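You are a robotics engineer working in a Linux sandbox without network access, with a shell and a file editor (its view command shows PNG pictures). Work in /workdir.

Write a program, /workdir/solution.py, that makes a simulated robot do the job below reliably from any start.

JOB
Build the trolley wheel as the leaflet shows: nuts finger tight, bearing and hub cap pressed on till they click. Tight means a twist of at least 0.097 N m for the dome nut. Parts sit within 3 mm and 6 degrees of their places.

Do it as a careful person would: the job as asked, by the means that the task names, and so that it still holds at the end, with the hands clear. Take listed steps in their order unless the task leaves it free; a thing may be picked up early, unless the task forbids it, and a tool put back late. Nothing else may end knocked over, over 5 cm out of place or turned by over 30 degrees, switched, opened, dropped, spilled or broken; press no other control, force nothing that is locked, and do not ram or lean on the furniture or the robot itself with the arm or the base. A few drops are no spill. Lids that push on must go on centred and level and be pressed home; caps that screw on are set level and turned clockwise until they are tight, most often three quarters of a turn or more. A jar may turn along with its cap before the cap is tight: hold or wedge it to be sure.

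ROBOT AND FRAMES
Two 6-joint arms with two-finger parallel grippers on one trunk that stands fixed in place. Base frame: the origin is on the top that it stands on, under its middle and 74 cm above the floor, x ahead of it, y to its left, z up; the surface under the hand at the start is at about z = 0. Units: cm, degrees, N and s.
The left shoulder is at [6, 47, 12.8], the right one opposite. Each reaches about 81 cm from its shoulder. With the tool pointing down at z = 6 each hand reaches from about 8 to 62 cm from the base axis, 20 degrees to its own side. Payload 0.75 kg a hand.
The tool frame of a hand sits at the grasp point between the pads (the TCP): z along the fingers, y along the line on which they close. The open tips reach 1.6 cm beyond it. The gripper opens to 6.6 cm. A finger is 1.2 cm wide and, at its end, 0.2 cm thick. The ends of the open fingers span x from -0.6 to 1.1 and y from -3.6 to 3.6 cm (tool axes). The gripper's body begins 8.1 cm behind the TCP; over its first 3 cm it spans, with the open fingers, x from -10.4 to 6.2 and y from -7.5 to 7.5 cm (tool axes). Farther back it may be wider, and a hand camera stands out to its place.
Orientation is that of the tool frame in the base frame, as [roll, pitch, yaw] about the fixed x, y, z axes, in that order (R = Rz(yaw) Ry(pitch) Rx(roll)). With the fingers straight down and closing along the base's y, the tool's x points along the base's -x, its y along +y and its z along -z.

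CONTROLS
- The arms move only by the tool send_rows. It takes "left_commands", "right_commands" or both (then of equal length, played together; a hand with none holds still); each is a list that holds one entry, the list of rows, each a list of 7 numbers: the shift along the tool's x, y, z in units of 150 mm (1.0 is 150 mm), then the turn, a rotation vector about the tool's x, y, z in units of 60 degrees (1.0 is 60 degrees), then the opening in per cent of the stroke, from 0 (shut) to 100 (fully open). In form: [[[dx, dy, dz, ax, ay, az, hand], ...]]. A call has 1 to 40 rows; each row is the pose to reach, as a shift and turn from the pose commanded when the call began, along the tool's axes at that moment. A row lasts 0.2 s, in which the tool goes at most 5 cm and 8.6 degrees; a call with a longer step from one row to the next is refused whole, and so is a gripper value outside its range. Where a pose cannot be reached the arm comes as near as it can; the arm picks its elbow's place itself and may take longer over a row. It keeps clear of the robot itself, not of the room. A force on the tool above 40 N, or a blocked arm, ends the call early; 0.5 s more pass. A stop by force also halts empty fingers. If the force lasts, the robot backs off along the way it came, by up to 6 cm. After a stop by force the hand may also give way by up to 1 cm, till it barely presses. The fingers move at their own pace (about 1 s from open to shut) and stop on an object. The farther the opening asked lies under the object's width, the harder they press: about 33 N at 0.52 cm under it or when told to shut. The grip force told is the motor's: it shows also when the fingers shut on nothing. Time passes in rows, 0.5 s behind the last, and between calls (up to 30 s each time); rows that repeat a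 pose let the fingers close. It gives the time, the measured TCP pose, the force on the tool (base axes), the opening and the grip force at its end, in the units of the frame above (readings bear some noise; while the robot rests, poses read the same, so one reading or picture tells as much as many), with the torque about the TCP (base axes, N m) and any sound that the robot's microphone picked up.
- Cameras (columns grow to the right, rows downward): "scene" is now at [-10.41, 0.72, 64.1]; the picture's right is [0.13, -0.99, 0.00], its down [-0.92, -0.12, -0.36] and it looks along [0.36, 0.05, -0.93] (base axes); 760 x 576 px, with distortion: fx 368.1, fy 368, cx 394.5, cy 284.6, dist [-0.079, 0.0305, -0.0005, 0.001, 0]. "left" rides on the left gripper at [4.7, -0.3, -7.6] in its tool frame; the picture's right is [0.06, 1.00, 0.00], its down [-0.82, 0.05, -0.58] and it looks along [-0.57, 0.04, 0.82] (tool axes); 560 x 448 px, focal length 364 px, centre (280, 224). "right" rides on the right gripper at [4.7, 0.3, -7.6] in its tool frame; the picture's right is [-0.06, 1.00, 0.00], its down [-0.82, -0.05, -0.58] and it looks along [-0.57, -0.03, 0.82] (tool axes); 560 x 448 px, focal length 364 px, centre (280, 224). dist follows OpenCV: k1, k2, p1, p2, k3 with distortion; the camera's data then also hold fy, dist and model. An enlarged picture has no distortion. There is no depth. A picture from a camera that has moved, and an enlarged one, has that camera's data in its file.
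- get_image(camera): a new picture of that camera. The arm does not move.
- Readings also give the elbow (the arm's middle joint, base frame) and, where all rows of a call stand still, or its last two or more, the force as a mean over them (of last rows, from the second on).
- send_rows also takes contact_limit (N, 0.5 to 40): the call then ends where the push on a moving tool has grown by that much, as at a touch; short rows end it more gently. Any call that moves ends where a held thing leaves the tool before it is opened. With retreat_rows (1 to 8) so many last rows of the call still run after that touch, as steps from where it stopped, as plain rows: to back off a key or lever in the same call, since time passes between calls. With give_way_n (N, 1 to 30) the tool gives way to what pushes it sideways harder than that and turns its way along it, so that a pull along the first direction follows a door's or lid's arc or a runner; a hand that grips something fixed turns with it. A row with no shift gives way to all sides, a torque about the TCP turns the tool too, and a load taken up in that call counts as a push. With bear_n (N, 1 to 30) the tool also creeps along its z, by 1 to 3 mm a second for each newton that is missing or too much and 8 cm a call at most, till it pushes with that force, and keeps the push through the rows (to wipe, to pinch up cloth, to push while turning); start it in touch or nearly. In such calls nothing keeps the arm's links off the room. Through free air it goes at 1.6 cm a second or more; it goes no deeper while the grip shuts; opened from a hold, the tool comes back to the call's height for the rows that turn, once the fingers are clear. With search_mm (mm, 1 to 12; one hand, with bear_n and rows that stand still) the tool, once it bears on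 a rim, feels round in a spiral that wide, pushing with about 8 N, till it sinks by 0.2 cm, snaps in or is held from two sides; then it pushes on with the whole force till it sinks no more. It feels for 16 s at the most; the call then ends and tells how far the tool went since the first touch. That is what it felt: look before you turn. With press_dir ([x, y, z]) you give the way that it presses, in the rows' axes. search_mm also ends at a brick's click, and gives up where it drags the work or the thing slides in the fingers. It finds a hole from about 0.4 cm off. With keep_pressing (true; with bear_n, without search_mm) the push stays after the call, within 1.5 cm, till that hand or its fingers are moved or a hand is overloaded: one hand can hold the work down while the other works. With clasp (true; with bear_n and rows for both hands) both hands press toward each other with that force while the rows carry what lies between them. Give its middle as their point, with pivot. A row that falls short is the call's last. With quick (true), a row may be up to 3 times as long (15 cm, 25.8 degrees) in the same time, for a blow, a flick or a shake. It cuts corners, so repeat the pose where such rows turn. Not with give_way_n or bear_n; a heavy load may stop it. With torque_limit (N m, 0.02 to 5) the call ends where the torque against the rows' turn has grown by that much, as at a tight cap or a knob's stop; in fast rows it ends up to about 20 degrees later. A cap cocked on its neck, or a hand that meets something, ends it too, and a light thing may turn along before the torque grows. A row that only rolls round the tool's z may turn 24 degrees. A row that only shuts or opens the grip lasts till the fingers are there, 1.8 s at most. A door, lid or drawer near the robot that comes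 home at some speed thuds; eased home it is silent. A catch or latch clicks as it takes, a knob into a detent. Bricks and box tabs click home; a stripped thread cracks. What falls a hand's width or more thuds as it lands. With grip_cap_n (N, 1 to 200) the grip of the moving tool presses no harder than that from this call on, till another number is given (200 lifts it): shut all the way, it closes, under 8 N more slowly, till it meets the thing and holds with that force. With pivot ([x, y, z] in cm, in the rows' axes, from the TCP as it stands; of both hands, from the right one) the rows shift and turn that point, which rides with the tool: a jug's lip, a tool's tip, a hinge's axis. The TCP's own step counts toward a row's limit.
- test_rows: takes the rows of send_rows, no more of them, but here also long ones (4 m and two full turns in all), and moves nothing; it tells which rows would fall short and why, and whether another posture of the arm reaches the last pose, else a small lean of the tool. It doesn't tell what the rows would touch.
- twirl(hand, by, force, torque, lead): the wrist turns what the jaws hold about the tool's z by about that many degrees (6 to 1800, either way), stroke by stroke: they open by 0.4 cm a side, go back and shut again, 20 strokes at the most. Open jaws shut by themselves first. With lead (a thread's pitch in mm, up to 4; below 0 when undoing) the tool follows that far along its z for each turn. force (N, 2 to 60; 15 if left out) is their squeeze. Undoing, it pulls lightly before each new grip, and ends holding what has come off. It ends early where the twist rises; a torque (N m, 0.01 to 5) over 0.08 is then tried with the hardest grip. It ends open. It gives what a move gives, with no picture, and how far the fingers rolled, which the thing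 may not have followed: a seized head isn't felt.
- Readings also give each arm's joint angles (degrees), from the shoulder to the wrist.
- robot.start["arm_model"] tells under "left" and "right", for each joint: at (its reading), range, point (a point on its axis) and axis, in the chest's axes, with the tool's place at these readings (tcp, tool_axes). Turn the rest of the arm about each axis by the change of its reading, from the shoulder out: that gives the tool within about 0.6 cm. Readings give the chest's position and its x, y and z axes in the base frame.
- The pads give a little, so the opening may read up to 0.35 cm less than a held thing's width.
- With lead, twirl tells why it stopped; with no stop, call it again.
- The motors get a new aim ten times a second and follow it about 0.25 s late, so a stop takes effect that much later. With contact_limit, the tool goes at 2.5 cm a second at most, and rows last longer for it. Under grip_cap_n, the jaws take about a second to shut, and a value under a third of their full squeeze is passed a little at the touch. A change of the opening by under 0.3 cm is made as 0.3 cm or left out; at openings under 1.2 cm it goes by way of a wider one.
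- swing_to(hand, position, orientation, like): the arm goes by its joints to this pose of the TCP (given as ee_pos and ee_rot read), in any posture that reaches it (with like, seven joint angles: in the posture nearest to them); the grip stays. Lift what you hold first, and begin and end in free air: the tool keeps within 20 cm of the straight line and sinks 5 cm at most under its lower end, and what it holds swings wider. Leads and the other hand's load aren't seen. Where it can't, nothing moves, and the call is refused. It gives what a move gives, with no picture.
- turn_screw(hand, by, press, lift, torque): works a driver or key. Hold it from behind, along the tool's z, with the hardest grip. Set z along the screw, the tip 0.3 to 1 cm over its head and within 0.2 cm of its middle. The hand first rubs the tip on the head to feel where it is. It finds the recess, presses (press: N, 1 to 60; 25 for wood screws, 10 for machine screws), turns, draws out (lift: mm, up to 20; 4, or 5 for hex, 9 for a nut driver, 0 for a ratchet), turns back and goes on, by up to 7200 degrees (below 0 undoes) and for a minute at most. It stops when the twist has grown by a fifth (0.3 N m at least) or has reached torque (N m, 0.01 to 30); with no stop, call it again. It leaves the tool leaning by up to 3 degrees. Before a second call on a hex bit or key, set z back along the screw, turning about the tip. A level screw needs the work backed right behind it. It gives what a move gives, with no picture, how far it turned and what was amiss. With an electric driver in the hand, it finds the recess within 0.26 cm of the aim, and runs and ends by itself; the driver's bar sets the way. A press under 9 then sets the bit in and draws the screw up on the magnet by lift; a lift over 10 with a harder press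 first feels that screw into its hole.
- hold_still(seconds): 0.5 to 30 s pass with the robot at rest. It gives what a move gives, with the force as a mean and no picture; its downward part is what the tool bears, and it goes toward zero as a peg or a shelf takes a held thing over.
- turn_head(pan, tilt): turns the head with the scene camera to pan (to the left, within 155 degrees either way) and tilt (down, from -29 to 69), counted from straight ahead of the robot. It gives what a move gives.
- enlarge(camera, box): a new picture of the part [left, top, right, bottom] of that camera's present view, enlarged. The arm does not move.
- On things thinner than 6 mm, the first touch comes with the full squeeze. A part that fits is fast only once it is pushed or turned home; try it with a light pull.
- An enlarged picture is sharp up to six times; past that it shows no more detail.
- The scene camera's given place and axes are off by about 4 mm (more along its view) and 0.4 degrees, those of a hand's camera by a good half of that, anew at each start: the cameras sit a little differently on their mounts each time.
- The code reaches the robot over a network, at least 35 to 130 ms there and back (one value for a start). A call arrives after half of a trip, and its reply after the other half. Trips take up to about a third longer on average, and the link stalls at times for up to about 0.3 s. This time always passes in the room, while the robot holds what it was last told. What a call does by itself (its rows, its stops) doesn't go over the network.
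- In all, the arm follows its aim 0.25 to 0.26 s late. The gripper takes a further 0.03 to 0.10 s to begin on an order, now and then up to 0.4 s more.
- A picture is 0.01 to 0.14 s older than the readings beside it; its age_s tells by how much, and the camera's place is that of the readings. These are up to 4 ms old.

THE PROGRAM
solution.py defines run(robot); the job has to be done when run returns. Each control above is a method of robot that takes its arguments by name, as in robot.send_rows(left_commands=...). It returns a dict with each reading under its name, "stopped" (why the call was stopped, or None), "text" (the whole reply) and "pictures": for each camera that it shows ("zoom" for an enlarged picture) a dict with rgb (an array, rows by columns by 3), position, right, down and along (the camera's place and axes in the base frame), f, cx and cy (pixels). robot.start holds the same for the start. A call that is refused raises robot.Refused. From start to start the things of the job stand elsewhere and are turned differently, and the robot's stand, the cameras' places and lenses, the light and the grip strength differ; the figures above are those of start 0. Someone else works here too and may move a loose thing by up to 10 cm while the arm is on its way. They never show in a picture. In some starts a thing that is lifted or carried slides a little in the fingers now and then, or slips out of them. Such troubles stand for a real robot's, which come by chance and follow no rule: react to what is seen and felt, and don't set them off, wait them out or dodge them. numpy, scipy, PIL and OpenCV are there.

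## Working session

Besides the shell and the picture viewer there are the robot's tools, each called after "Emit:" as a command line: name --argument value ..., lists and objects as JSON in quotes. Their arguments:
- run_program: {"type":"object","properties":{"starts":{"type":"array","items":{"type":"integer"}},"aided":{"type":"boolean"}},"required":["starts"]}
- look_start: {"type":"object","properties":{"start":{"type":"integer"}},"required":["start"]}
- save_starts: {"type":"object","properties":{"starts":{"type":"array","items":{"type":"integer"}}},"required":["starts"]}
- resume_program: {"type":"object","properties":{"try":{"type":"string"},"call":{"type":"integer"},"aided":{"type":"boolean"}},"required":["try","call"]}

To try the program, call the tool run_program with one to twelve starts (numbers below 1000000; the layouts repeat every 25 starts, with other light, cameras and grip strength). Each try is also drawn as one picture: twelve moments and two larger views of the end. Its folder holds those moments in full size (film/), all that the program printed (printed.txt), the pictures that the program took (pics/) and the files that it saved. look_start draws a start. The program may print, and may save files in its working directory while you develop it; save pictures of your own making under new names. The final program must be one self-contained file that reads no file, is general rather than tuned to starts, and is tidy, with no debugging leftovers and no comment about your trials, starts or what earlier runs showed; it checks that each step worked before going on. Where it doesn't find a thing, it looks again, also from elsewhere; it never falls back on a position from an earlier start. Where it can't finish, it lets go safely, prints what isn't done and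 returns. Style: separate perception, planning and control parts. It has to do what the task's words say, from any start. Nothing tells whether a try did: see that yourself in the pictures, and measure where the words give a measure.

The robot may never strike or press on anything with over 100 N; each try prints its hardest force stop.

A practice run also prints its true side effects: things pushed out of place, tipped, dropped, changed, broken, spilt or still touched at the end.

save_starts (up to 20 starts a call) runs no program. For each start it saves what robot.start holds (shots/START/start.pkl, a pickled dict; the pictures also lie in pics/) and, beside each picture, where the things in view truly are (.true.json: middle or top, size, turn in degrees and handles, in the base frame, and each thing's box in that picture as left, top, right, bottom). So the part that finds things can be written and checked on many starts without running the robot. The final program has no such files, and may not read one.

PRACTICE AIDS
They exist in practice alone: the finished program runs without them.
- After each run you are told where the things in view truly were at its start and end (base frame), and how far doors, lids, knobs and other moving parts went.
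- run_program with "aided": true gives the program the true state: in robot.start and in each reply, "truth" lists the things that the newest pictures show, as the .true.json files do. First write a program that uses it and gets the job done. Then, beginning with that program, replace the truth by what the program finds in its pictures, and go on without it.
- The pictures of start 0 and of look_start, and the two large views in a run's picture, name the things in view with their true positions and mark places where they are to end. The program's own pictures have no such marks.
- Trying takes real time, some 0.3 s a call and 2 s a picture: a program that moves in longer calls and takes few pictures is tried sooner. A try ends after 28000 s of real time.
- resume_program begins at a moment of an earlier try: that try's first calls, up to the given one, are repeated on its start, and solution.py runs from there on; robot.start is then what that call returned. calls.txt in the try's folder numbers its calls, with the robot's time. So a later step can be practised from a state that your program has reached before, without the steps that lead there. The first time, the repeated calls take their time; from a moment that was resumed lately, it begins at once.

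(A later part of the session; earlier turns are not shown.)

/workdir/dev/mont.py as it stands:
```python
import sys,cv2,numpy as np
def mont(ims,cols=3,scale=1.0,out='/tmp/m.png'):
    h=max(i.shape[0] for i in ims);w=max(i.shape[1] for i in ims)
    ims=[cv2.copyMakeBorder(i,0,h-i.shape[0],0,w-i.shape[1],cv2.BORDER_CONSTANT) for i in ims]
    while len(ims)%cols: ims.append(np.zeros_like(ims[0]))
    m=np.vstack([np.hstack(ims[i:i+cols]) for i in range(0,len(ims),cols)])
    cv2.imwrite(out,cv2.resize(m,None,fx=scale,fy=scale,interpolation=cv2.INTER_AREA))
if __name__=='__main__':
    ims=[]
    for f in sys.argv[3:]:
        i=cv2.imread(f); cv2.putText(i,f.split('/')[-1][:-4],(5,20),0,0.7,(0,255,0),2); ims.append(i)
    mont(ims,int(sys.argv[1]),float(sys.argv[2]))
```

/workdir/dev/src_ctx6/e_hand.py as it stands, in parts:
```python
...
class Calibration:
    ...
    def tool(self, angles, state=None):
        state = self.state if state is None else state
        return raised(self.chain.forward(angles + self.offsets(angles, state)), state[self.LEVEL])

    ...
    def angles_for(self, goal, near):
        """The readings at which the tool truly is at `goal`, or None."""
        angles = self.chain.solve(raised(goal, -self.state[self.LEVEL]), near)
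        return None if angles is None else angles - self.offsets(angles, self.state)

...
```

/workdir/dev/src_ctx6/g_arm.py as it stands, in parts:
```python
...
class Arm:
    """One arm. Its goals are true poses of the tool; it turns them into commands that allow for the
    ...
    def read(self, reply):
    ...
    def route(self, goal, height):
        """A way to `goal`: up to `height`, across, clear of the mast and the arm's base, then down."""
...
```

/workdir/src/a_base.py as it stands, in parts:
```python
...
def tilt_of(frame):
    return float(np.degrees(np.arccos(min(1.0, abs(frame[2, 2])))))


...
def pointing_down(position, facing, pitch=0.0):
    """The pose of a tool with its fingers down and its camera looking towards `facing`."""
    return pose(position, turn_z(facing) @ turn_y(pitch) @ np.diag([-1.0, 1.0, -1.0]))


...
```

Emit:
run_program --starts '[200,201,202,203,204,205,206,207,208,209,210,211]' --aided true

```text
start 200: the program ran to its end; ended at 1318 s after 924 calls; force stops 0; side effects: none; picture: runs/036_start200/film.png
truly, at the start (base frame, cm): studded rim half middle [14.0, -4.4, 3.0], turned -72.0 degrees; trolley tyre middle [15.8, 26.0, 2.5], turned -75.0 degrees; outer rim half middle [26.3, -23.2, 2.0], turned -21.0 degrees; spacer tube middle [20.7, -36.3, 3.4], turned -108.0 degrees; dome nut middle [3.8, -25.2, 0.9], turned -83.0 degrees; peg block middle [20.7, -36.3, 1.2], turned -108.0 degrees
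truly, at the end (base frame, cm): studded rim half middle [16.4, -5.3, 3.0], turned -72.0 degrees; trolley tyre middle [16.5, -5.3, 2.6], turned -51.0 degrees; outer rim half middle [16.5, -5.3, 4.6], turned 18.0 degrees; spacer tube middle [16.5, -5.3, 3.3], turned -83.0 degrees; dome nut middle [15.2, -1.6, 6.1], turned 156.0 degrees; dome nut middle [17.7, -9.0, 6.1], turned -59.0 degrees; dome nut middle [12.7, -6.6, 6.1], turned 132.0 degrees; dome nut middle [20.1, -4.1, 6.1], turned -29.0 degrees; wheel bearing middle [16.5, -5.3, 6.2], turned 31.0 degrees; hub cap middle [16.5, -5.3, 6.2], turned -122.0 degrees; peg block middle [20.7, -36.3, 1.2], turned -108.0 degrees
The wheel is built.

start 201: the program ran to its end; ended at 1254 s after 873 calls; force stops 0; side effects: none; picture: runs/036_start201/film.png
truly, at the start (base frame, cm): studded rim half middle [14.8, 3.1, 3.0], turned 141.0 degrees; trolley tyre middle [8.6, -23.6, 2.5], turned 92.0 degrees; outer rim half middle [3.9, 21.3, 2.0], turned 127.0 degrees; spacer tube middle [17.8, 37.0, 3.4], turned 102.0 degrees; dome nut middle [27.5, 14.3, 0.9], turned 126.0 degrees; dome nut middle [24.8, 20.5, 0.9], turned 67.0 degrees; dome nut middle [20.8, 24.5, 0.9], turned 123.0 degrees; dome nut middle [31.7, 24.9, 0.9], turned 113.0 degrees; wheel bearing middle [16.9, 14.7, 0.4], turned 89.0 degrees; hub cap middle [23.9, 29.2, 0.7], turned 86.0 degrees; peg block middle [17.8, 37.0, 1.2], turned 102.0 degrees
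truly, at the end (base frame, cm): studded rim half middle [17.8, 2.1, 3.0], turned 139.0 degrees; trolley tyre middle [17.8, 2.0, 2.6], turned 119.0 degrees; outer rim half middle [17.8, 2.0, 4.6], turned 139.0 degrees; spacer tube middle [17.7, 2.0, 3.3], turned 57.0 degrees; dome nut middle [20.3, 5.0, 6.1], turned -93.0 degrees; dome nut middle [15.2, -0.9, 6.1], turned 171.0 degrees; dome nut middle [14.8, 4.6, 6.1], turned 140.0 degrees; dome nut middle [20.7, -0.5, 6.1], turned -87.0 degrees; wheel bearing middle [17.8, 2.0, 6.2], turned 157.0 degrees; hub cap middle [17.8, 2.0, 6.2], turned 44.0 degrees; peg block middle [17.9, 36.9, 1.2], turned 102.0 degrees
The wheel is built.

start 202: the program ran to its end; ended at 1125 s after 738 calls; force stops 0; side effects: none; picture: runs/036_start202/film.png
truly, at the start (base frame, cm): studded rim half middle [19.0, -0.1, 3.0], turned -24.0 degrees; trolley tyre middle [22.9, 27.3, 2.5], turned -119.0 degrees; outer rim half middle [25.8, -22.7, 2.0], turned -44.0 degrees; spacer tube middle [34.9, -36.5, 3.4], turned -58.0 degrees; dome nut middle [6.6, -20.7, 0.9], turned -61.0 degrees; dome nut middle [0.1, -19.3, 0.9], turned -58.0 degrees; dome nut middle [7.4, -15.0, 0.9], turned -110.0 degrees; dome nut middle [2.5, -32.2, 0.9], turned -90.0 degrees; wheel bearing middle [2.4, -9.7, 0.4], turned -87.0 degrees; hub cap middle [13.1, -28.6, 0.7], turned -87.0 degrees; peg block middle [34.9, -36.5, 1.2], turned -58.0 degrees; leaflet middle [51.9, 7.3, 13.3], turned -87.0 degrees
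truly, at the end (base frame, cm): studded rim half middle [18.5, -0.2, 3.0], turned -25.0 degrees; trolley tyre middle [18.5, -0.1, 2.6], turned 178.0 degrees; outer rim half middle [18.5, -0.2, 4.6], turned -25.0 degrees; spacer tube middle [18.5, -0.2, 3.3], turned 81.0 degrees; dome nut middle [15.0, 1.4, 6.1], turned 99.0 degrees; dome nut middle [20.1, 3.3, 6.1], turned 25.0 degrees; dome nut middle [16.8, -3.8, 6.1], turned 127.0 degrees; dome nut middle [22.0, -1.9, 6.1], turned -70.0 degrees; wheel bearing middle [18.5, -0.2, 6.2], turned 49.0 degrees; hub cap middle [18.5, -0.2, 6.2], turned -44.0 degrees; peg block middle [34.9, -36.5, 1.2], turned -58.0 degrees
The wheel is built.

start 203: the program ran to its end; ended at 1139 s after 762 calls; force stops 0; side effects: none; picture: runs/036_start203/film.png
truly, at the start (base frame, cm): studded rim half middle [22.0, -2.0, 3.0], turned -26.0 degrees; trolley tyre middle [23.3, 24.4, 2.5], turned -89.0 degrees; outer rim half middle [24.9, -20.1, 2.0], turned -52.0 degrees; spacer tube middle [26.5, -37.5, 3.4], turned -84.0 degrees; dome nut middle [4.2, -8.8, 0.9], turned -51.0 degrees; dome nut middle [5.3, -16.0, 0.9], turned -96.0 degrees; dome nut middle [7.1, -25.9, 0.9], turned -90.0 degrees; dome nut middle [11.8, -35.3, 0.9], turned -53.0 degrees; wheel bearing middle [9.4, -8.7, 0.4], turned -58.0 degrees; hub cap middle [12.8, -26.5, 0.7], turned -106.0 degrees; peg block middle [26.5, -37.5, 1.2], turned -84.0 degrees; leaflet middle [49.7, 10.4, 13.3], turned -97.0 degrees
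truly, at the end (base frame, cm): studded rim half middle [20.9, -1.2, 3.0], turned -26.0 degrees; trolley tyre middle [21.0, -1.2, 2.6], turned -145.0 degrees; outer rim half middle [21.0, -1.2, 4.6], turned -26.0 degrees; spacer tube middle [20.9, -1.2, 3.3], turned -3.0 degrees; dome nut middle [22.6, 2.3, 6.1], turned 81.0 degrees; dome nut middle [17.4, 0.5, 6.1], turned 38.0 degrees; dome nut middle [24.5, -2.9, 6.1], turned 20.0 degrees; dome nut middle [19.2, -4.7, 6.1], turned -175.0 degrees; wheel bearing middle [21.0, -1.2, 6.2], turned 4.0 degrees; hub cap middle [21.0, -1.2, 6.2], turned -72.0 degrees; peg block middle [26.6, -37.5, 1.2], turned -84.0 degrees; leaflet middle [49.7, 10.4, 13.3], turned -97.0 degrees
The wheel is built.

start 204: the program ran to its end; ended at 1114 s after 764 calls; force stops 0; side effects: none; picture: runs/036_start204/film.png
truly, at the start (base frame, cm): studded rim half middle [18.1, 5.9, 3.0], turned 163.0 degrees; trolley tyre middle [21.6, -22.6, 2.5], turned 126.0 degrees; outer rim half middle [7.2, 25.2, 2.0], turned 169.0 degrees; spacer tube middle [19.7, 42.3, 3.4], turned 109.0 degrees; dome nut middle [34.2, 19.0, 0.9], turned 113.0 degrees; dome nut middle [28.6, 30.8, 0.9], turned 91.0 degrees; dome nut middle [30.2, 19.1, 0.9], turned 103.0 degrees; dome nut middle [34.7, 25.5, 0.9], turned 109.0 degrees; wheel bearing middle [17.4, 27.1, 0.4], turned 81.0 degrees; hub cap middle [29.3, 36.5, 0.7], turned 95.0 degrees; peg block middle [19.7, 42.3, 1.2], turned 109.0 degrees
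truly, at the end (base frame, cm): studded rim half middle [17.9, 6.3, 3.0], turned 163.0 degrees; trolley tyre middle [17.9, 6.3, 2.6], turned 112.0 degrees; outer rim half middle [17.9, 6.4, 4.6], turned 163.0 degrees; spacer tube middle [17.9, 6.3, 3.3], turned 65.0 degrees; dome nut middle [14.2, 7.5, 6.1], turned -90.0 degrees; dome nut middle [21.7, 5.2, 6.1], turned -58.0 degrees; dome nut middle [16.8, 2.6, 6.1], turned -148.0 degrees; dome nut middle [19.1, 10.1, 6.1], turned -89.0 degrees; wheel bearing middle [17.9, 6.4, 6.2], turned 80.0 degrees; hub cap middle [17.9, 6.4, 6.2], turned -2.0 degrees; peg block middle [19.7, 42.3, 1.2], turned 109.0 degrees
The wheel is built.

start 205: the program ran to its end; ended at 1115 s after 736 calls; force stops 0; side effects: none; picture: runs/036_start205/film.png
truly, at the start (base frame, cm): studded rim half middle [13.8, -10.4, 3.0], turned -37.0 degrees; trolley tyre middle [22.4, 18.7, 2.5], turned -68.0 degrees; outer rim half middle [25.3, -32.4, 2.0], turned -64.0 degrees; spacer tube middle [28.2, -45.2, 3.4], turned -105.0 degrees; dome nut middle [1.8, -14.5, 0.9], turned -84.0 degrees; dome nut middle [12.1, -31.4, 0.9], turned -108.0 degrees; dome nut middle [9.1, -22.7, 0.9], turned -100.0 degrees; dome nut middle [8.2, -28.1, 0.9], turned -74.0 degrees; wheel bearing middle [13.2, -26.5, 0.4], turned -108.0 degrees; hub cap middle [2.3, -25.6, 0.7], turned -96.0 degrees; peg block middle [28.2, -45.2, 1.2], turned -105.0 degrees; leaflet middle [50.5, -12.4, 13.3], turned -86.0 degrees
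truly, at the end (base frame, cm): studded rim half middle [14.9, -10.8, 3.0], turned -37.0 degrees; trolley tyre middle [14.9, -10.7, 2.6], turned -16.0 degrees; outer rim half middle [14.9, -10.8, 4.6], turned -37.0 degrees; spacer tube middle [14.9, -10.8, 3.3], turned -15.0 degrees; dome nut middle [12.6, -13.9, 6.1], turned 174.0 degrees; dome nut middle [18.1, -13.2, 6.1], turned 23.0 degrees; dome nut middle [17.3, -7.7, 6.1], turned 23.0 degrees; dome nut middle [11.8, -8.5, 6.1], turned 100.0 degrees; wheel bearing middle [14.9, -10.8, 6.2], turned -81.0 degrees; hub cap middle [14.9, -10.8, 6.2], turned -99.0 degrees; peg block middle [28.2, -45.2, 1.2], turned -105.0 degrees; leaflet middle [50.5, -12.4, 13.3], turned -86.0 degrees
The wheel is built.

start 206: the program ran to its end; ended at 1074 s after 756 calls; force stops 0; side effects: none; picture: runs/036_start206/film.png
truly, at the start (base frame, cm): studded rim half middle [14.9, 1.1, 3.0], turned -30.0 degrees; trolley tyre middle [12.1, 26.6, 2.5], turned -112.0 degrees; outer rim half middle [22.8, -22.8, 2.0], turned -70.0 degrees; spacer tube middle [29.7, -35.7, 3.4], turned -68.0 degrees; dome nut middle [2.2, -11.9, 0.9], turned -110.0 degrees; dome nut middle [-0.2, -8.6, 0.9], turned -106.0 degrees; dome nut middle [1.8, -20.5, 0.9], turned -69.0 degrees; dome nut middle [11.3, -22.1, 0.9], turned -105.0 degrees; wheel bearing middle [10.8, -13.2, 0.4], turned -60.0 degrees; hub cap middle [2.9, -26.1, 0.7], turned -85.0 degrees; leaflet middle [44.9, 10.9, 13.3], turned -84.0 degrees; peg block middle [29.7, -35.7, 1.2], turned -68.0 degrees
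truly, at the end (base frame, cm): studded rim half middle [15.8, 1.5, 3.0], turned -34.0 degrees; trolley tyre middle [15.8, 1.5, 2.6], turned -135.0 degrees; outer rim half middle [15.8, 1.5, 4.6], turned -33.0 degrees; spacer tube middle [15.8, 1.5, 3.3], turned 69.0 degrees; dome nut middle [12.6, 3.7, 6.1], turned 170.0 degrees; dome nut middle [18.0, 4.7, 6.1], turned 145.0 degrees; dome nut middle [19.1, -0.7, 6.1], turned 9.0 degrees; dome nut middle [13.7, -1.8, 6.1], turned 47.0 degrees; wheel bearing middle [15.8, 1.5, 6.2], turned -40.0 degrees; hub cap middle [15.8, 1.5, 6.2], turned -82.0 degrees; peg block middle [29.7, -35.7, 1.2], turned -68.0 degrees; leaflet middle [44.9, 10.9, 13.3], turned -84.0 degrees
The wheel is built.

start 207: the program ran to its end; ended at 34 s after 34 calls; force stops 0; side effects: none; picture: runs/036_start207/film.png
truly, at the start (base frame, cm): studded rim half middle [18.9, 0.5, 3.0], turned -46.0 degrees; trolley tyre middle [17.3, 24.8, 2.5], turned -79.0 degrees; outer rim half middle [25.4, -20.1, 2.0], turned -40.0 degrees; spacer tube middle [28.2, -35.0, 3.4], turned -98.0 degrees; dome nut middle [7.5, -22.0, 0.9], turned -66.0 degrees; dome nut middle [10.8, -11.7, 0.9], turned -82.0 degrees; dome nut middle [14.4, -24.3, 0.9], turned -90.0 degrees; dome nut middle [0.0, -23.6, 0.9], turned -66.0 degrees; wheel bearing middle [12.1, -17.1, 0.4], turned -72.0 degrees; hub cap middle [4.6, -28.7, 0.7], turned -104.0 degrees; leaflet middle [43.5, 11.7, 13.3], turned -82.0 degrees; peg block middle [28.2, -35.0, 1.2], turned -98.0 degrees
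truly, at the end (base frame, cm): studded rim half middle [18.9, 0.5, 3.0], turned -46.0 degrees; trolley tyre middle [17.3, 24.8, 2.5], turned -79.0 degrees; outer rim half middle [25.4, -20.1, 2.0], turned -40.0 degrees; spacer tube middle [28.2, -35.0, 3.4], turned -98.0 degrees; dome nut middle [7.5, -22.0, 0.9], turned -66.0 degrees; dome nut middle [10.8, -11.7, 0.9], turned -82.0 degrees; dome nut middle [14.4, -24.3, 0.9], turned -90.0 degrees; dome nut middle [0.0, -23.6, 0.9], turned -66.0 degrees; wheel bearing middle [12.1, -17.1, 0.4], turned -72.0 degrees; hub cap middle [4.6, -28.7, 0.7], turned -104.0 degrees; leaflet middle [43.5, 11.7, 13.3], turned -82.0 degrees; peg block middle [28.2, -35.0, 1.2], turned -98.0 degrees
Stopped: a pose is out of the left arm's reach. Not done: finding the parts, the studded half, the tyre, the outer half, the dome nuts, the spacer tube, the bearing, the hub cap.
The hands could not be parked: a pose is out of the left arm's reach.

start 208: the program ran to its end; ended at 1061 s after 763 calls; force stops 0; side effects: none; picture: runs/036_start208/film.png
truly, at the start (base frame, cm): studded rim half middle [15.4, -2.2, 3.0], turned -34.0 degrees; trolley tyre middle [19.4, 21.8, 2.5], turned -91.0 degrees; outer rim half middle [23.6, -20.8, 2.0], turned -75.0 degrees; spacer tube middle [20.5, -35.7, 3.4], turned -103.0 degrees; dome nut middle [7.0, -18.8, 0.9], turned -106.0 degrees; dome nut middle [2.1, -13.6, 0.9], turned -115.0 degrees; dome nut middle [11.1, -20.4, 0.9], turned -81.0 degrees; dome nut middle [2.5, -30.6, 0.9], turned -128.0 degrees; wheel bearing middle [0.9, -9.4, 0.4], turned -80.0 degrees; hub cap middle [7.7, -32.4, 0.7], turned -74.0 degrees; leaflet middle [47.3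, -8.1, 13.3], turned -76.0 degrees; peg block middle [20.5, -35.7, 1.2], turned -103.0 degrees
truly, at the end (base frame, cm): studded rim half middle [15.2, -2.5, 3.0], turned -37.0 degrees; trolley tyre middle [15.1, -2.4, 2.6], turned -133.0 degrees; outer rim half middle [15.2, -2.5, 4.6], turned -38.0 degrees; spacer tube middle [15.2, -2.5, 3.3], turned -42.0 degrees; dome nut middle [12.1, -0.2, 6.1], turned 38.0 degrees; dome nut middle [17.5, 0.6, 6.1], turned 22.0 degrees; dome nut middle [12.8, -5.6, 6.1], turned 127.0 degrees; dome nut middle [18.3, -4.9, 6.1], turned -132.0 degrees; wheel bearing middle [15.2, -2.5, 6.2], turned -77.0 degrees; hub cap middle [15.2, -2.5, 6.2], turned -59.0 degrees; peg block middle [20.5, -35.7, 1.2], turned -103.0 degrees; leaflet middle [47.3, -8.1, 13.3], turned -76.0 degrees
The wheel is built.

start 209: the program ran to its end; ended at 1086 s after 747 calls; force stops 0; side effects: none; picture: runs/036_start209/film.png
truly, at the start (base frame, cm): studded rim half middle [18.7, -4.0, 3.0], turned -30.0 degrees; trolley tyre middle [15.0, 26.6, 2.5], turned -64.0 degrees; outer rim half middle [28.3, -22.3, 2.0], turned -32.0 degrees; spacer tube middle [30.5, -34.7, 3.4], turned -90.0 degrees; dome nut middle [9.9, -22.5, 0.9], turned -93.0 degrees; dome nut middle [7.0, -25.7, 0.9], turned -90.0 degrees; dome nut middle [2.2, -26.8, 0.9], turned -70.0 degrees; dome nut middle [3.3, -16.8, 0.9], turned -57.0 degrees; wheel bearing middle [7.9, -15.5, 0.4], turned -75.0 degrees; hub cap middle [12.0, -30.9, 0.7], turned -108.0 degrees; peg block middle [30.5, -34.7, 1.2], turned -90.0 degrees; leaflet middle [47.8, 13.9, 13.3], turned -94.0 degrees
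truly, at the end (base frame, cm): studded rim half middle [18.3, -4.7, 3.0], turned -34.0 degrees; trolley tyre middle [18.3, -4.7, 2.6], turned -93.0 degrees; outer rim half middle [18.4, -4.8, 4.6], turned -34.0 degrees; spacer tube middle [18.4, -4.7, 3.3], turned 44.0 degrees; dome nut middle [20.5, -1.5, 6.1], turned 29.0 degrees; dome nut middle [15.1, -2.6, 6.1], turned 46.0 degrees; dome nut middle [21.6, -6.9, 6.1], turned -67.0 degrees; dome nut middle [16.1, -8.0, 6.1], turned 108.0 degrees; wheel bearing middle [18.4, -4.8, 6.2], turned -127.0 degrees; hub cap middle [18.4, -4.8, 6.2], turned -75.0 degrees; peg block middle [30.5, -34.8, 1.2], turned -90.0 degrees; leaflet middle [47.8, 13.9, 13.3], turned -94.0 degrees
The wheel is built.

start 210: the program ran to its end; ended at 1020 s after 715 calls; force stops 0; side effects: none; picture: runs/036_start210/film.png
truly, at the start (base frame, cm): studded rim half middle [17.5, -3.8, 3.0], turned -35.0 degrees; trolley tyre middle [13.3, 22.3, 2.5], turned -73.0 degrees; outer rim half middle [23.1, -22.6, 2.0], turned -33.0 degrees; spacer tube middle [31.3, -36.8, 3.4], turned -96.0 degrees; dome nut middle [10.8, -18.3, 0.9], turned -106.0 degrees; dome nut middle [0.7, -15.2, 0.9], turned -94.0 degrees; dome nut middle [2.5, -19.2, 0.9], turned -100.0 degrees; dome nut middle [7.4, -25.2, 0.9], turned -106.0 degrees; wheel bearing middle [3.4, -7.3, 0.4], turned -106.0 degrees; hub cap middle [10.8, -32.6, 0.7], turned -84.0 degrees; peg block middle [31.3, -36.8, 1.2], turned -96.0 degrees; leaflet middle [44.6, 10.8, 13.3], turned -72.0 degrees
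truly, at the end (base frame, cm): studded rim half middle [17.2, -4.5, 3.0], turned -39.0 degrees; trolley tyre middle [17.3, -4.5, 2.6], turned -99.0 degrees; outer rim half middle [17.3, -4.5, 4.6], turned -39.0 degrees; spacer tube middle [17.2, -4.5, 3.3], turned -107.0 degrees; dome nut middle [14.2, -2.0, 6.1], turned 38.0 degrees; dome nut middle [14.8, -7.5, 6.1], turned 127.0 degrees; dome nut middle [19.7, -1.5, 6.1], turned 21.0 degrees; dome nut middle [20.3, -6.9, 6.1], turned -73.0 degrees; wheel bearing middle [17.3, -4.5, 6.2], turned -103.0 degrees; hub cap middle [17.3, -4.5, 6.2], turned -60.0 degrees; peg block middle [31.3, -36.8, 1.2], turned -96.0 degrees; leaflet middle [44.6, 10.8, 13.3], turned -72.0 degrees
The wheel is built.

start 211: the program ran to its end; ended at 1221 s after 830 calls; force stops 0; side effects: none; picture: runs/036_start211/film.png
truly, at the start (base frame, cm): studded rim half middle [15.5, 1.5, 3.0], turned 117.0 degrees; trolley tyre middle [5.0, -22.8, 2.5], turned 74.0 degrees; outer rim half middle [5.4, 21.5, 2.0], turned 130.0 degrees; spacer tube middle [-5.0, 34.6, 3.4], turned 89.0 degrees; dome nut middle [23.9, 16.3, 0.9], turned 96.0 degrees; dome nut middle [27.1, 21.1, 0.9], turned 86.0 degrees; dome nut middle [32.4, 26.2, 0.9], turned 85.0 degrees; dome nut middle [28.4, 30.7, 0.9], turned 92.0 degrees; wheel bearing middle [19.0, 18.4, 0.4], turned 81.0 degrees; hub cap middle [20.2, 30.1, 0.7], turned 73.0 degrees
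truly, at the end (base frame, cm): studded rim half middle [18.1, 6.1, 3.0], turned 96.0 degrees; trolley tyre middle [18.1, 6.0, 2.6], turned 71.0 degrees; outer rim half middle [18.1, 6.1, 4.6], turned -174.0 degrees; spacer tube middle [18.1, 6.1, 3.3], turned 82.0 degrees; dome nut middle [17.7, 10.0, 6.1], turned -37.0 degrees; dome nut middle [14.2, 5.7, 6.1], turned 141.0 degrees; dome nut middle [22.0, 6.5, 6.1], turned -38.0 degrees; dome nut middle [18.5, 2.2, 6.1], turned -127.0 degrees; wheel bearing middle [18.1, 6.1, 6.2], turned 127.0 degrees; hub cap middle [18.1, 6.1, 6.2], turned 83.0 degrees; peg block middle [-5.0, 34.6, 1.2], turned 89.0 degrees
The wheel is built.
```

```bash
cd /workdir; head -30 runs/036_start207/notes.txt | cut -c1-220; head -12 runs/036_start207/calls.txt; python3 - <<'E'
import pickle,numpy as np
np.set_printoptions(precision=2,suppress=True)
st,ck=pickle.load(open('/workdir/runs/036_start207/ck.pkl','rb'))
for k in st:
    if k not in('pictures','arm_model','text'): print(k,st[k])
print(st['arm_model']['left']['range'])
E
for r in runs/036_*; do echo == $r $(grep real $r/notes.txt); grep -E "FAILURE" $r/notes.txt | cut -c1-150 | head -8; done
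```

```text
[0] ===== finding the parts
[1] FAILURE a pose is out of the left arm's reach
[4] FAILURE a pose is out of the left arm's reach
[7] FAILURE a pose is out of the left arm's reach
[10] FAILURE a pose is out of the left arm's reach
[13] FAILURE a pose is out of the left arm's reach
[16] FAILURE a pose is out of the left arm's reach
[19] FAILURE a pose is out of the left arm's reach
[22] FAILURE a pose is out of the left arm's reach
[25] FAILURE a pose is out of the left arm's reach
[28] FAILURE a pose is out of the left arm's reach
[31] FAILURE a pose is out of the left arm's reach
[34] FAILURE a pose is out of the left arm's reach
[34] real 22.98 cpu 0.62 MB 94
1 0.8 s swing_to
2 1.9 s hold_still
3 2.9 s send_rows
4 3.8 s send_rows
5 4.9 s hold_still
6 5.8 s send_rows
7 6.8 s send_rows
8 7.8 s hold_still
9 8.8 s send_rows
10 9.7 s send_rows
11 10.8 s hold_still
12 11.8 s send_rows
stopped None
clock 0.0
left_ee_pos [28.96, -0.9, 20.93]
left_ee_rot [178.6, -0.7, 179.9]
left_force [-0.1, 0.1, -0.2]
left_wrist_torque [0.3, 0.13, -0.01]
left_width 6.6
left_grip_force 0.2
left_joint angles [64.3, 51.0, 0.0, 11.4, 0.1, 119.1, 64.2]
left_elbow [17.67, 22.58, 27.0]
right_ee_pos [27.33, -38.8, 29.25]
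right_ee_rot [-179.9, -0.5, -180.0]
right_force [-1.0, 0.4, 0.3]
right_wrist_torque [-0.02, 0.06, 0.06]
right_width 6.6
right_grip_force 0.0
right_joint angles [20.9, -23.1, 0.0, 100.6, 0.1, 103.0, 21.0]
right_elbow [0.11, -49.19, 42.7]
chest position [-0.0, 0.0, 12.8]
chest axes [[1.0, 0.0, 0.0], [0.0, 1.0, 0.0], [0.0, 0.0, 1.0]]
head pan, tilt [6.2, 64.5]
[[-175.0, 175.0], [-104.0, 70.0], [0.0, 0.0], [2.0, 178.0], [-175.0, 175.0], [-105.0, 126.0], [-175.0, 175.0]]
== runs/036_start200 [924] real 2807.51 cpu 67.71 MB 435
[698] FAILURE the bearing lay cocked on the hub
[770] FAILURE the bearing lay cocked on the hub
== runs/036_start201 [873] real 2751.21 cpu 61.21 MB 400
[717] FAILURE the bearing lay cocked on the hub
== runs/036_start202 [738] real 2534.0 cpu 48.4 MB 381
== runs/036_start203 [762] real 2486.83 cpu 55.35 MB 409
[145] FAILURE the dome nut is no longer where it was
== runs/036_start204 [764] real 2552.43 cpu 51.37 MB 382
[149] FAILURE the dome nut has slid in the fingers
[402] FAILURE the dome nut has slid in the fingers
== runs/036_start205 [736] real 2456.57 cpu 51.18 MB 410
[454] FAILURE the dome nut has slid in the fingers
== runs/036_start206 [756] real 2459.48 cpu 56.85 MB 385
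== runs/036_start207 [34] real 22.98 cpu 0.62 MB 94
[1] FAILURE a pose is out of the left arm's reach
[4] FAILURE a pose is out of the left arm's reach
[7] FAILURE a pose is out of the left arm's reach
[10] FAILURE a pose is out of the left arm's reach
[13] FAILURE a pose is out of the left arm's reach
[16] FAILURE a pose is out of the left arm's reach
[19] FAILURE a pose is out of the left arm's reach
[22] FAILURE a pose is out of the left arm's reach
== runs/036_start208 [763] real 2468.04 cpu 60.96 MB 432
== runs/036_start209 [747] real 2479.74 cpu 55.66 MB 403
[85] FAILURE the right arm was stopped: stopped in row 8 (right hand): the held thing left the tool; the commanded pose is now the measured one
[615] FAILURE the bearing lay cocked on the hub
[621] FAILURE the right arm was stopped: stopped in row 13 (right hand): the held thing left the tool; the commanded pose is now the measured one
== runs/036_start210 [715] real 2459.44 cpu 45.49 MB 386
== runs/036_start211 [830] real 2706.67 cpu 57.56 MB 381
[94] FAILURE the tyre does not go down over the studded half
[210] FAILURE the dome nut has slid in the fingers
[481] FAILURE the dome nut has slid in the fingers
```

View /workdir/runs/036_start207/film.png

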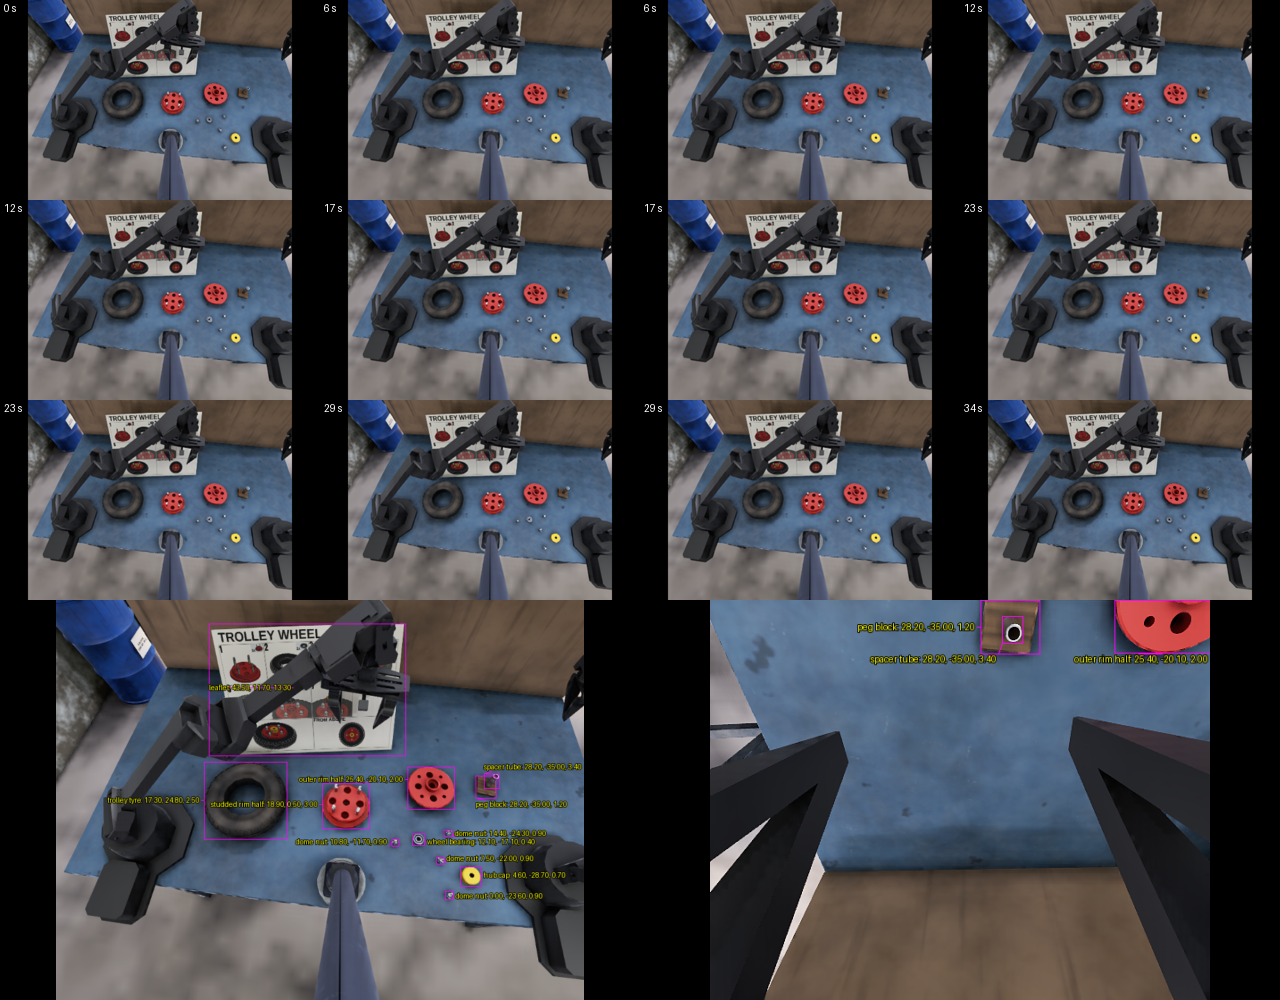

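```bash
cd /workdir && cat > dev/t_park.py <<'E'
exec(open('/workdir/dev/lib.py').read())
st,ck=pickle.load(open('/workdir/runs/036_start207/ck.pkl','rb'))
for p in st['pictures'].values(): p['rgb']=np.zeros(p['rgb'],'u1')
class R: start=st
a=Arm(R,'left')
for n in (None,1,4):
    if n: a.angles=ck[n]['arms'][0][0]['angles']
    print(n,np.degrees(a.angles),a.tool[:3,3],tilt_of(a.tool))
    home=pointing_down(a.shoulder*[1,1,0]+[24,0,22],0)
    ang=a.angles
    for g in a.route(home,16)[:5]:
        r=a.calibration.angles_for(g,ang); print('  ',g[:3,3],tilt_of(g),None if r is None else np.degrees(r)); ang=ang if r is None else r
print(np.degrees(a.chain.low),np.degrees(a.chain.high))
import glob
for f in sorted(glob.glob('/workdir/runs/0*/ck.pkl')):
    try: s=pickle.load(open(f,'rb'))[0]
    except Exception: continue
    for side in ('left','right'):
        j=s[side+'_joint angles']
        if j[3]<60 or j[5]>112: print(f.split('/')[3],side,s[side+'_ee_pos'],s[side+'_ee_rot'],j)
E
python3 dev/t_park.py | sort -u -k2 -s | head -60
```

```text
   [29.03  1.46 20.81] 1.6163383826347286 [ 63.18  64.5  -17.45   0.02 134.59  61.04]
   [29.01  1.49 20.98] 1.488267721462079 [ 63.19  35.93  39.86  -0.03 105.71  61.03]
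   [29.08  3.85 20.88] 1.5312679416414245 [ 61.89  69.21 -29.16  -0.11 141.49  57.76]
   [29.06  3.89 21.04] 1.409937841506508 [ 61.9   29.07  51.56  -0.1  100.8   57.84]
   [29.13  6.25 20.94] 1.4461975006164496 [ 60.49  72.47 -38.04  -0.27 147.04  54.44]
   [29.12  6.28 21.09] 1.3316079615308856 [60.49 23.54 60.44 -0.17 97.36 54.65]
   [29.18  8.65 21.  ] 1.361127059560932 [ 58.95  74.92 -45.43  -0.45 151.88  51.09]
   [29.17  8.68 21.14] 1.2532780815375024 [58.95 18.7  67.83 -0.23 94.73 51.47]
[-175. -104.    2. -175. -105. -175.] [175.  70. 178. 175. 126. 175.]
   [29.24 11.04 21.06] 1.2760566184745323 [ 57.26  76.82 -51.83  -0.66 156.27  47.7 ]
   [29.22 11.07 21.2 ] 1.1749482015268216 [57.26 14.3  74.21 -0.28 92.65 48.29]
1 [ 64.36  52.42   9.01   0.12 120.28  64.26] [28.98 -0.94 20.75] 1.7014088235959144
None [ 64.38  50.19  13.13   0.07 118.27  64.25] [28.96 -0.9  20.93] 1.5665976013976535
036_start207 left [28.96, -0.9, 20.93] [178.6, -0.7, 179.9] [64.3, 51.0, 0.0, 11.4, 0.1, 119.1, 64.2]
030_start80 left [28.97, -0.95, 21.09] [178.9, -0.6, 179.9] [64.4, 50.8, 0.0, 11.5, 0.1, 118.9, 64.2]
019_start32 left [28.99, -0.33, 21.49] [179.2, -0.4, 179.9] [64.0, 43.8, 0.0, 24.4, 0.1, 112.7, 63.9]
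019_start34 left [28.99, -0.35, 21.54] [179.3, -0.4, 179.8] [64.1, 44.0, 0.0, 23.9, 0.1, 112.9, 63.9]
033_start152 left [28.99, -0.35, 21.56] [179.2, -0.4, 179.9] [64.1, 44.2, 0.0, 23.5, 0.1, 113.2, 63.9]
032_start128 left [29.0, -0.08, 21.49] [179.2, -0.4, 179.9] [63.9, 42.4, 0.0, 27.1, 0.0, 111.4, 63.8]
012_start9 left [29.0, -0.86, 21.61] [179.5, -0.3, 179.8] [64.3, 49.2, 0.0, 13.7, 0.1, 117.7, 64.2]
036_start208 left [29.01, -0.02, 21.5] [179.2, -0.4, 179.9] [63.9, 42.0, 0.0, 27.9, 0.1, 111.1, 63.8]
030_start82 left [29.01, -0.03, 21.51] [179.2, -0.4, 179.9] [63.9, 42.1, 0.0, 27.7, 0.1, 111.2, 63.8]
031_start103 left [29.01, -0.23, 21.48] [179.2, -0.4, 179.9] [64.0, 43.2, 0.0, 25.5, 0.0, 112.1, 63.9]
031_start107 left [29.01, -0.27, 21.52] [179.3, -0.4, 179.9] [64.0, 43.5, 0.0, 25.0, 0.1, 112.4, 63.9]
032_start125 left [29.01, -0.27, 21.54] [179.2, -0.3, 179.9] [64.0, 43.4, 0.0, 25.0, 0.0, 112.4, 63.9]
032_start127 left [29.01, -0.31, 21.57] [179.2, -0.4, 179.9] [64.1, 44.0, 0.0, 23.8, 0.1, 113.0, 63.9]
033_start153 left [29.03, -0.25, 21.52] [179.2, -0.4, 179.9] [64.0, 43.5, 0.0, 25.0, 0.0, 112.4, 63.9]
036_start206 left [29.05, -0.44, 21.43] [179.2, -0.4, 179.9] [64.1, 44.7, 0.0, 22.8, 0.0, 113.5, 64.0]
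031_start111 left [30.61, 42.29, 34.64] [179.9, -0.3, -180.0] [10.9, -16.1, 0.0, 83.9, 0.0, 112.6, 10.9]
036_start210 right [24.43, -34.0, 34.57] [-179.7, -0.3, -180.0] [35.2, -20.6, 0.0, 87.9, 0.0, 113.1, 35.1]
036_start202 right [28.85, -30.39, 34.72] [-179.6, -0.4, -179.9] [36.1, -10.0, 0.0, 77.8, 0.0, 112.8, 35.9]
032_start129 right [28.88, 0.79, 21.76] [-179.5, -0.3, -179.8] [64.4, 48.4, 0.0, 14.9, 0.0, 117.3, 64.2]
030_start76 right [29.02, 0.78, 21.56] [-179.3, -0.3, 180.0] [64.3, 48.3, 0.0, 15.5, 0.0, 116.9, 64.2]
036_start204 right [29.02, 0.84, 22.13] [179.8, 0.1, -179.9] [64.3, 48.8, 0.0, 13.3, 0.1, 117.7, 64.2]
032_start126 right [29.04, 0.02, 21.56] [-179.3, -0.3, -180.0] [63.9, 42.1, 0.0, 27.5, 0.0, 111.2, 63.9]
032_start132 right [32.91, -41.91, 34.75] [-180.0, -0.5, -180.0] [10.7, -11.6, 0.0, 79.4, 0.1, 112.8, 10.7]
```

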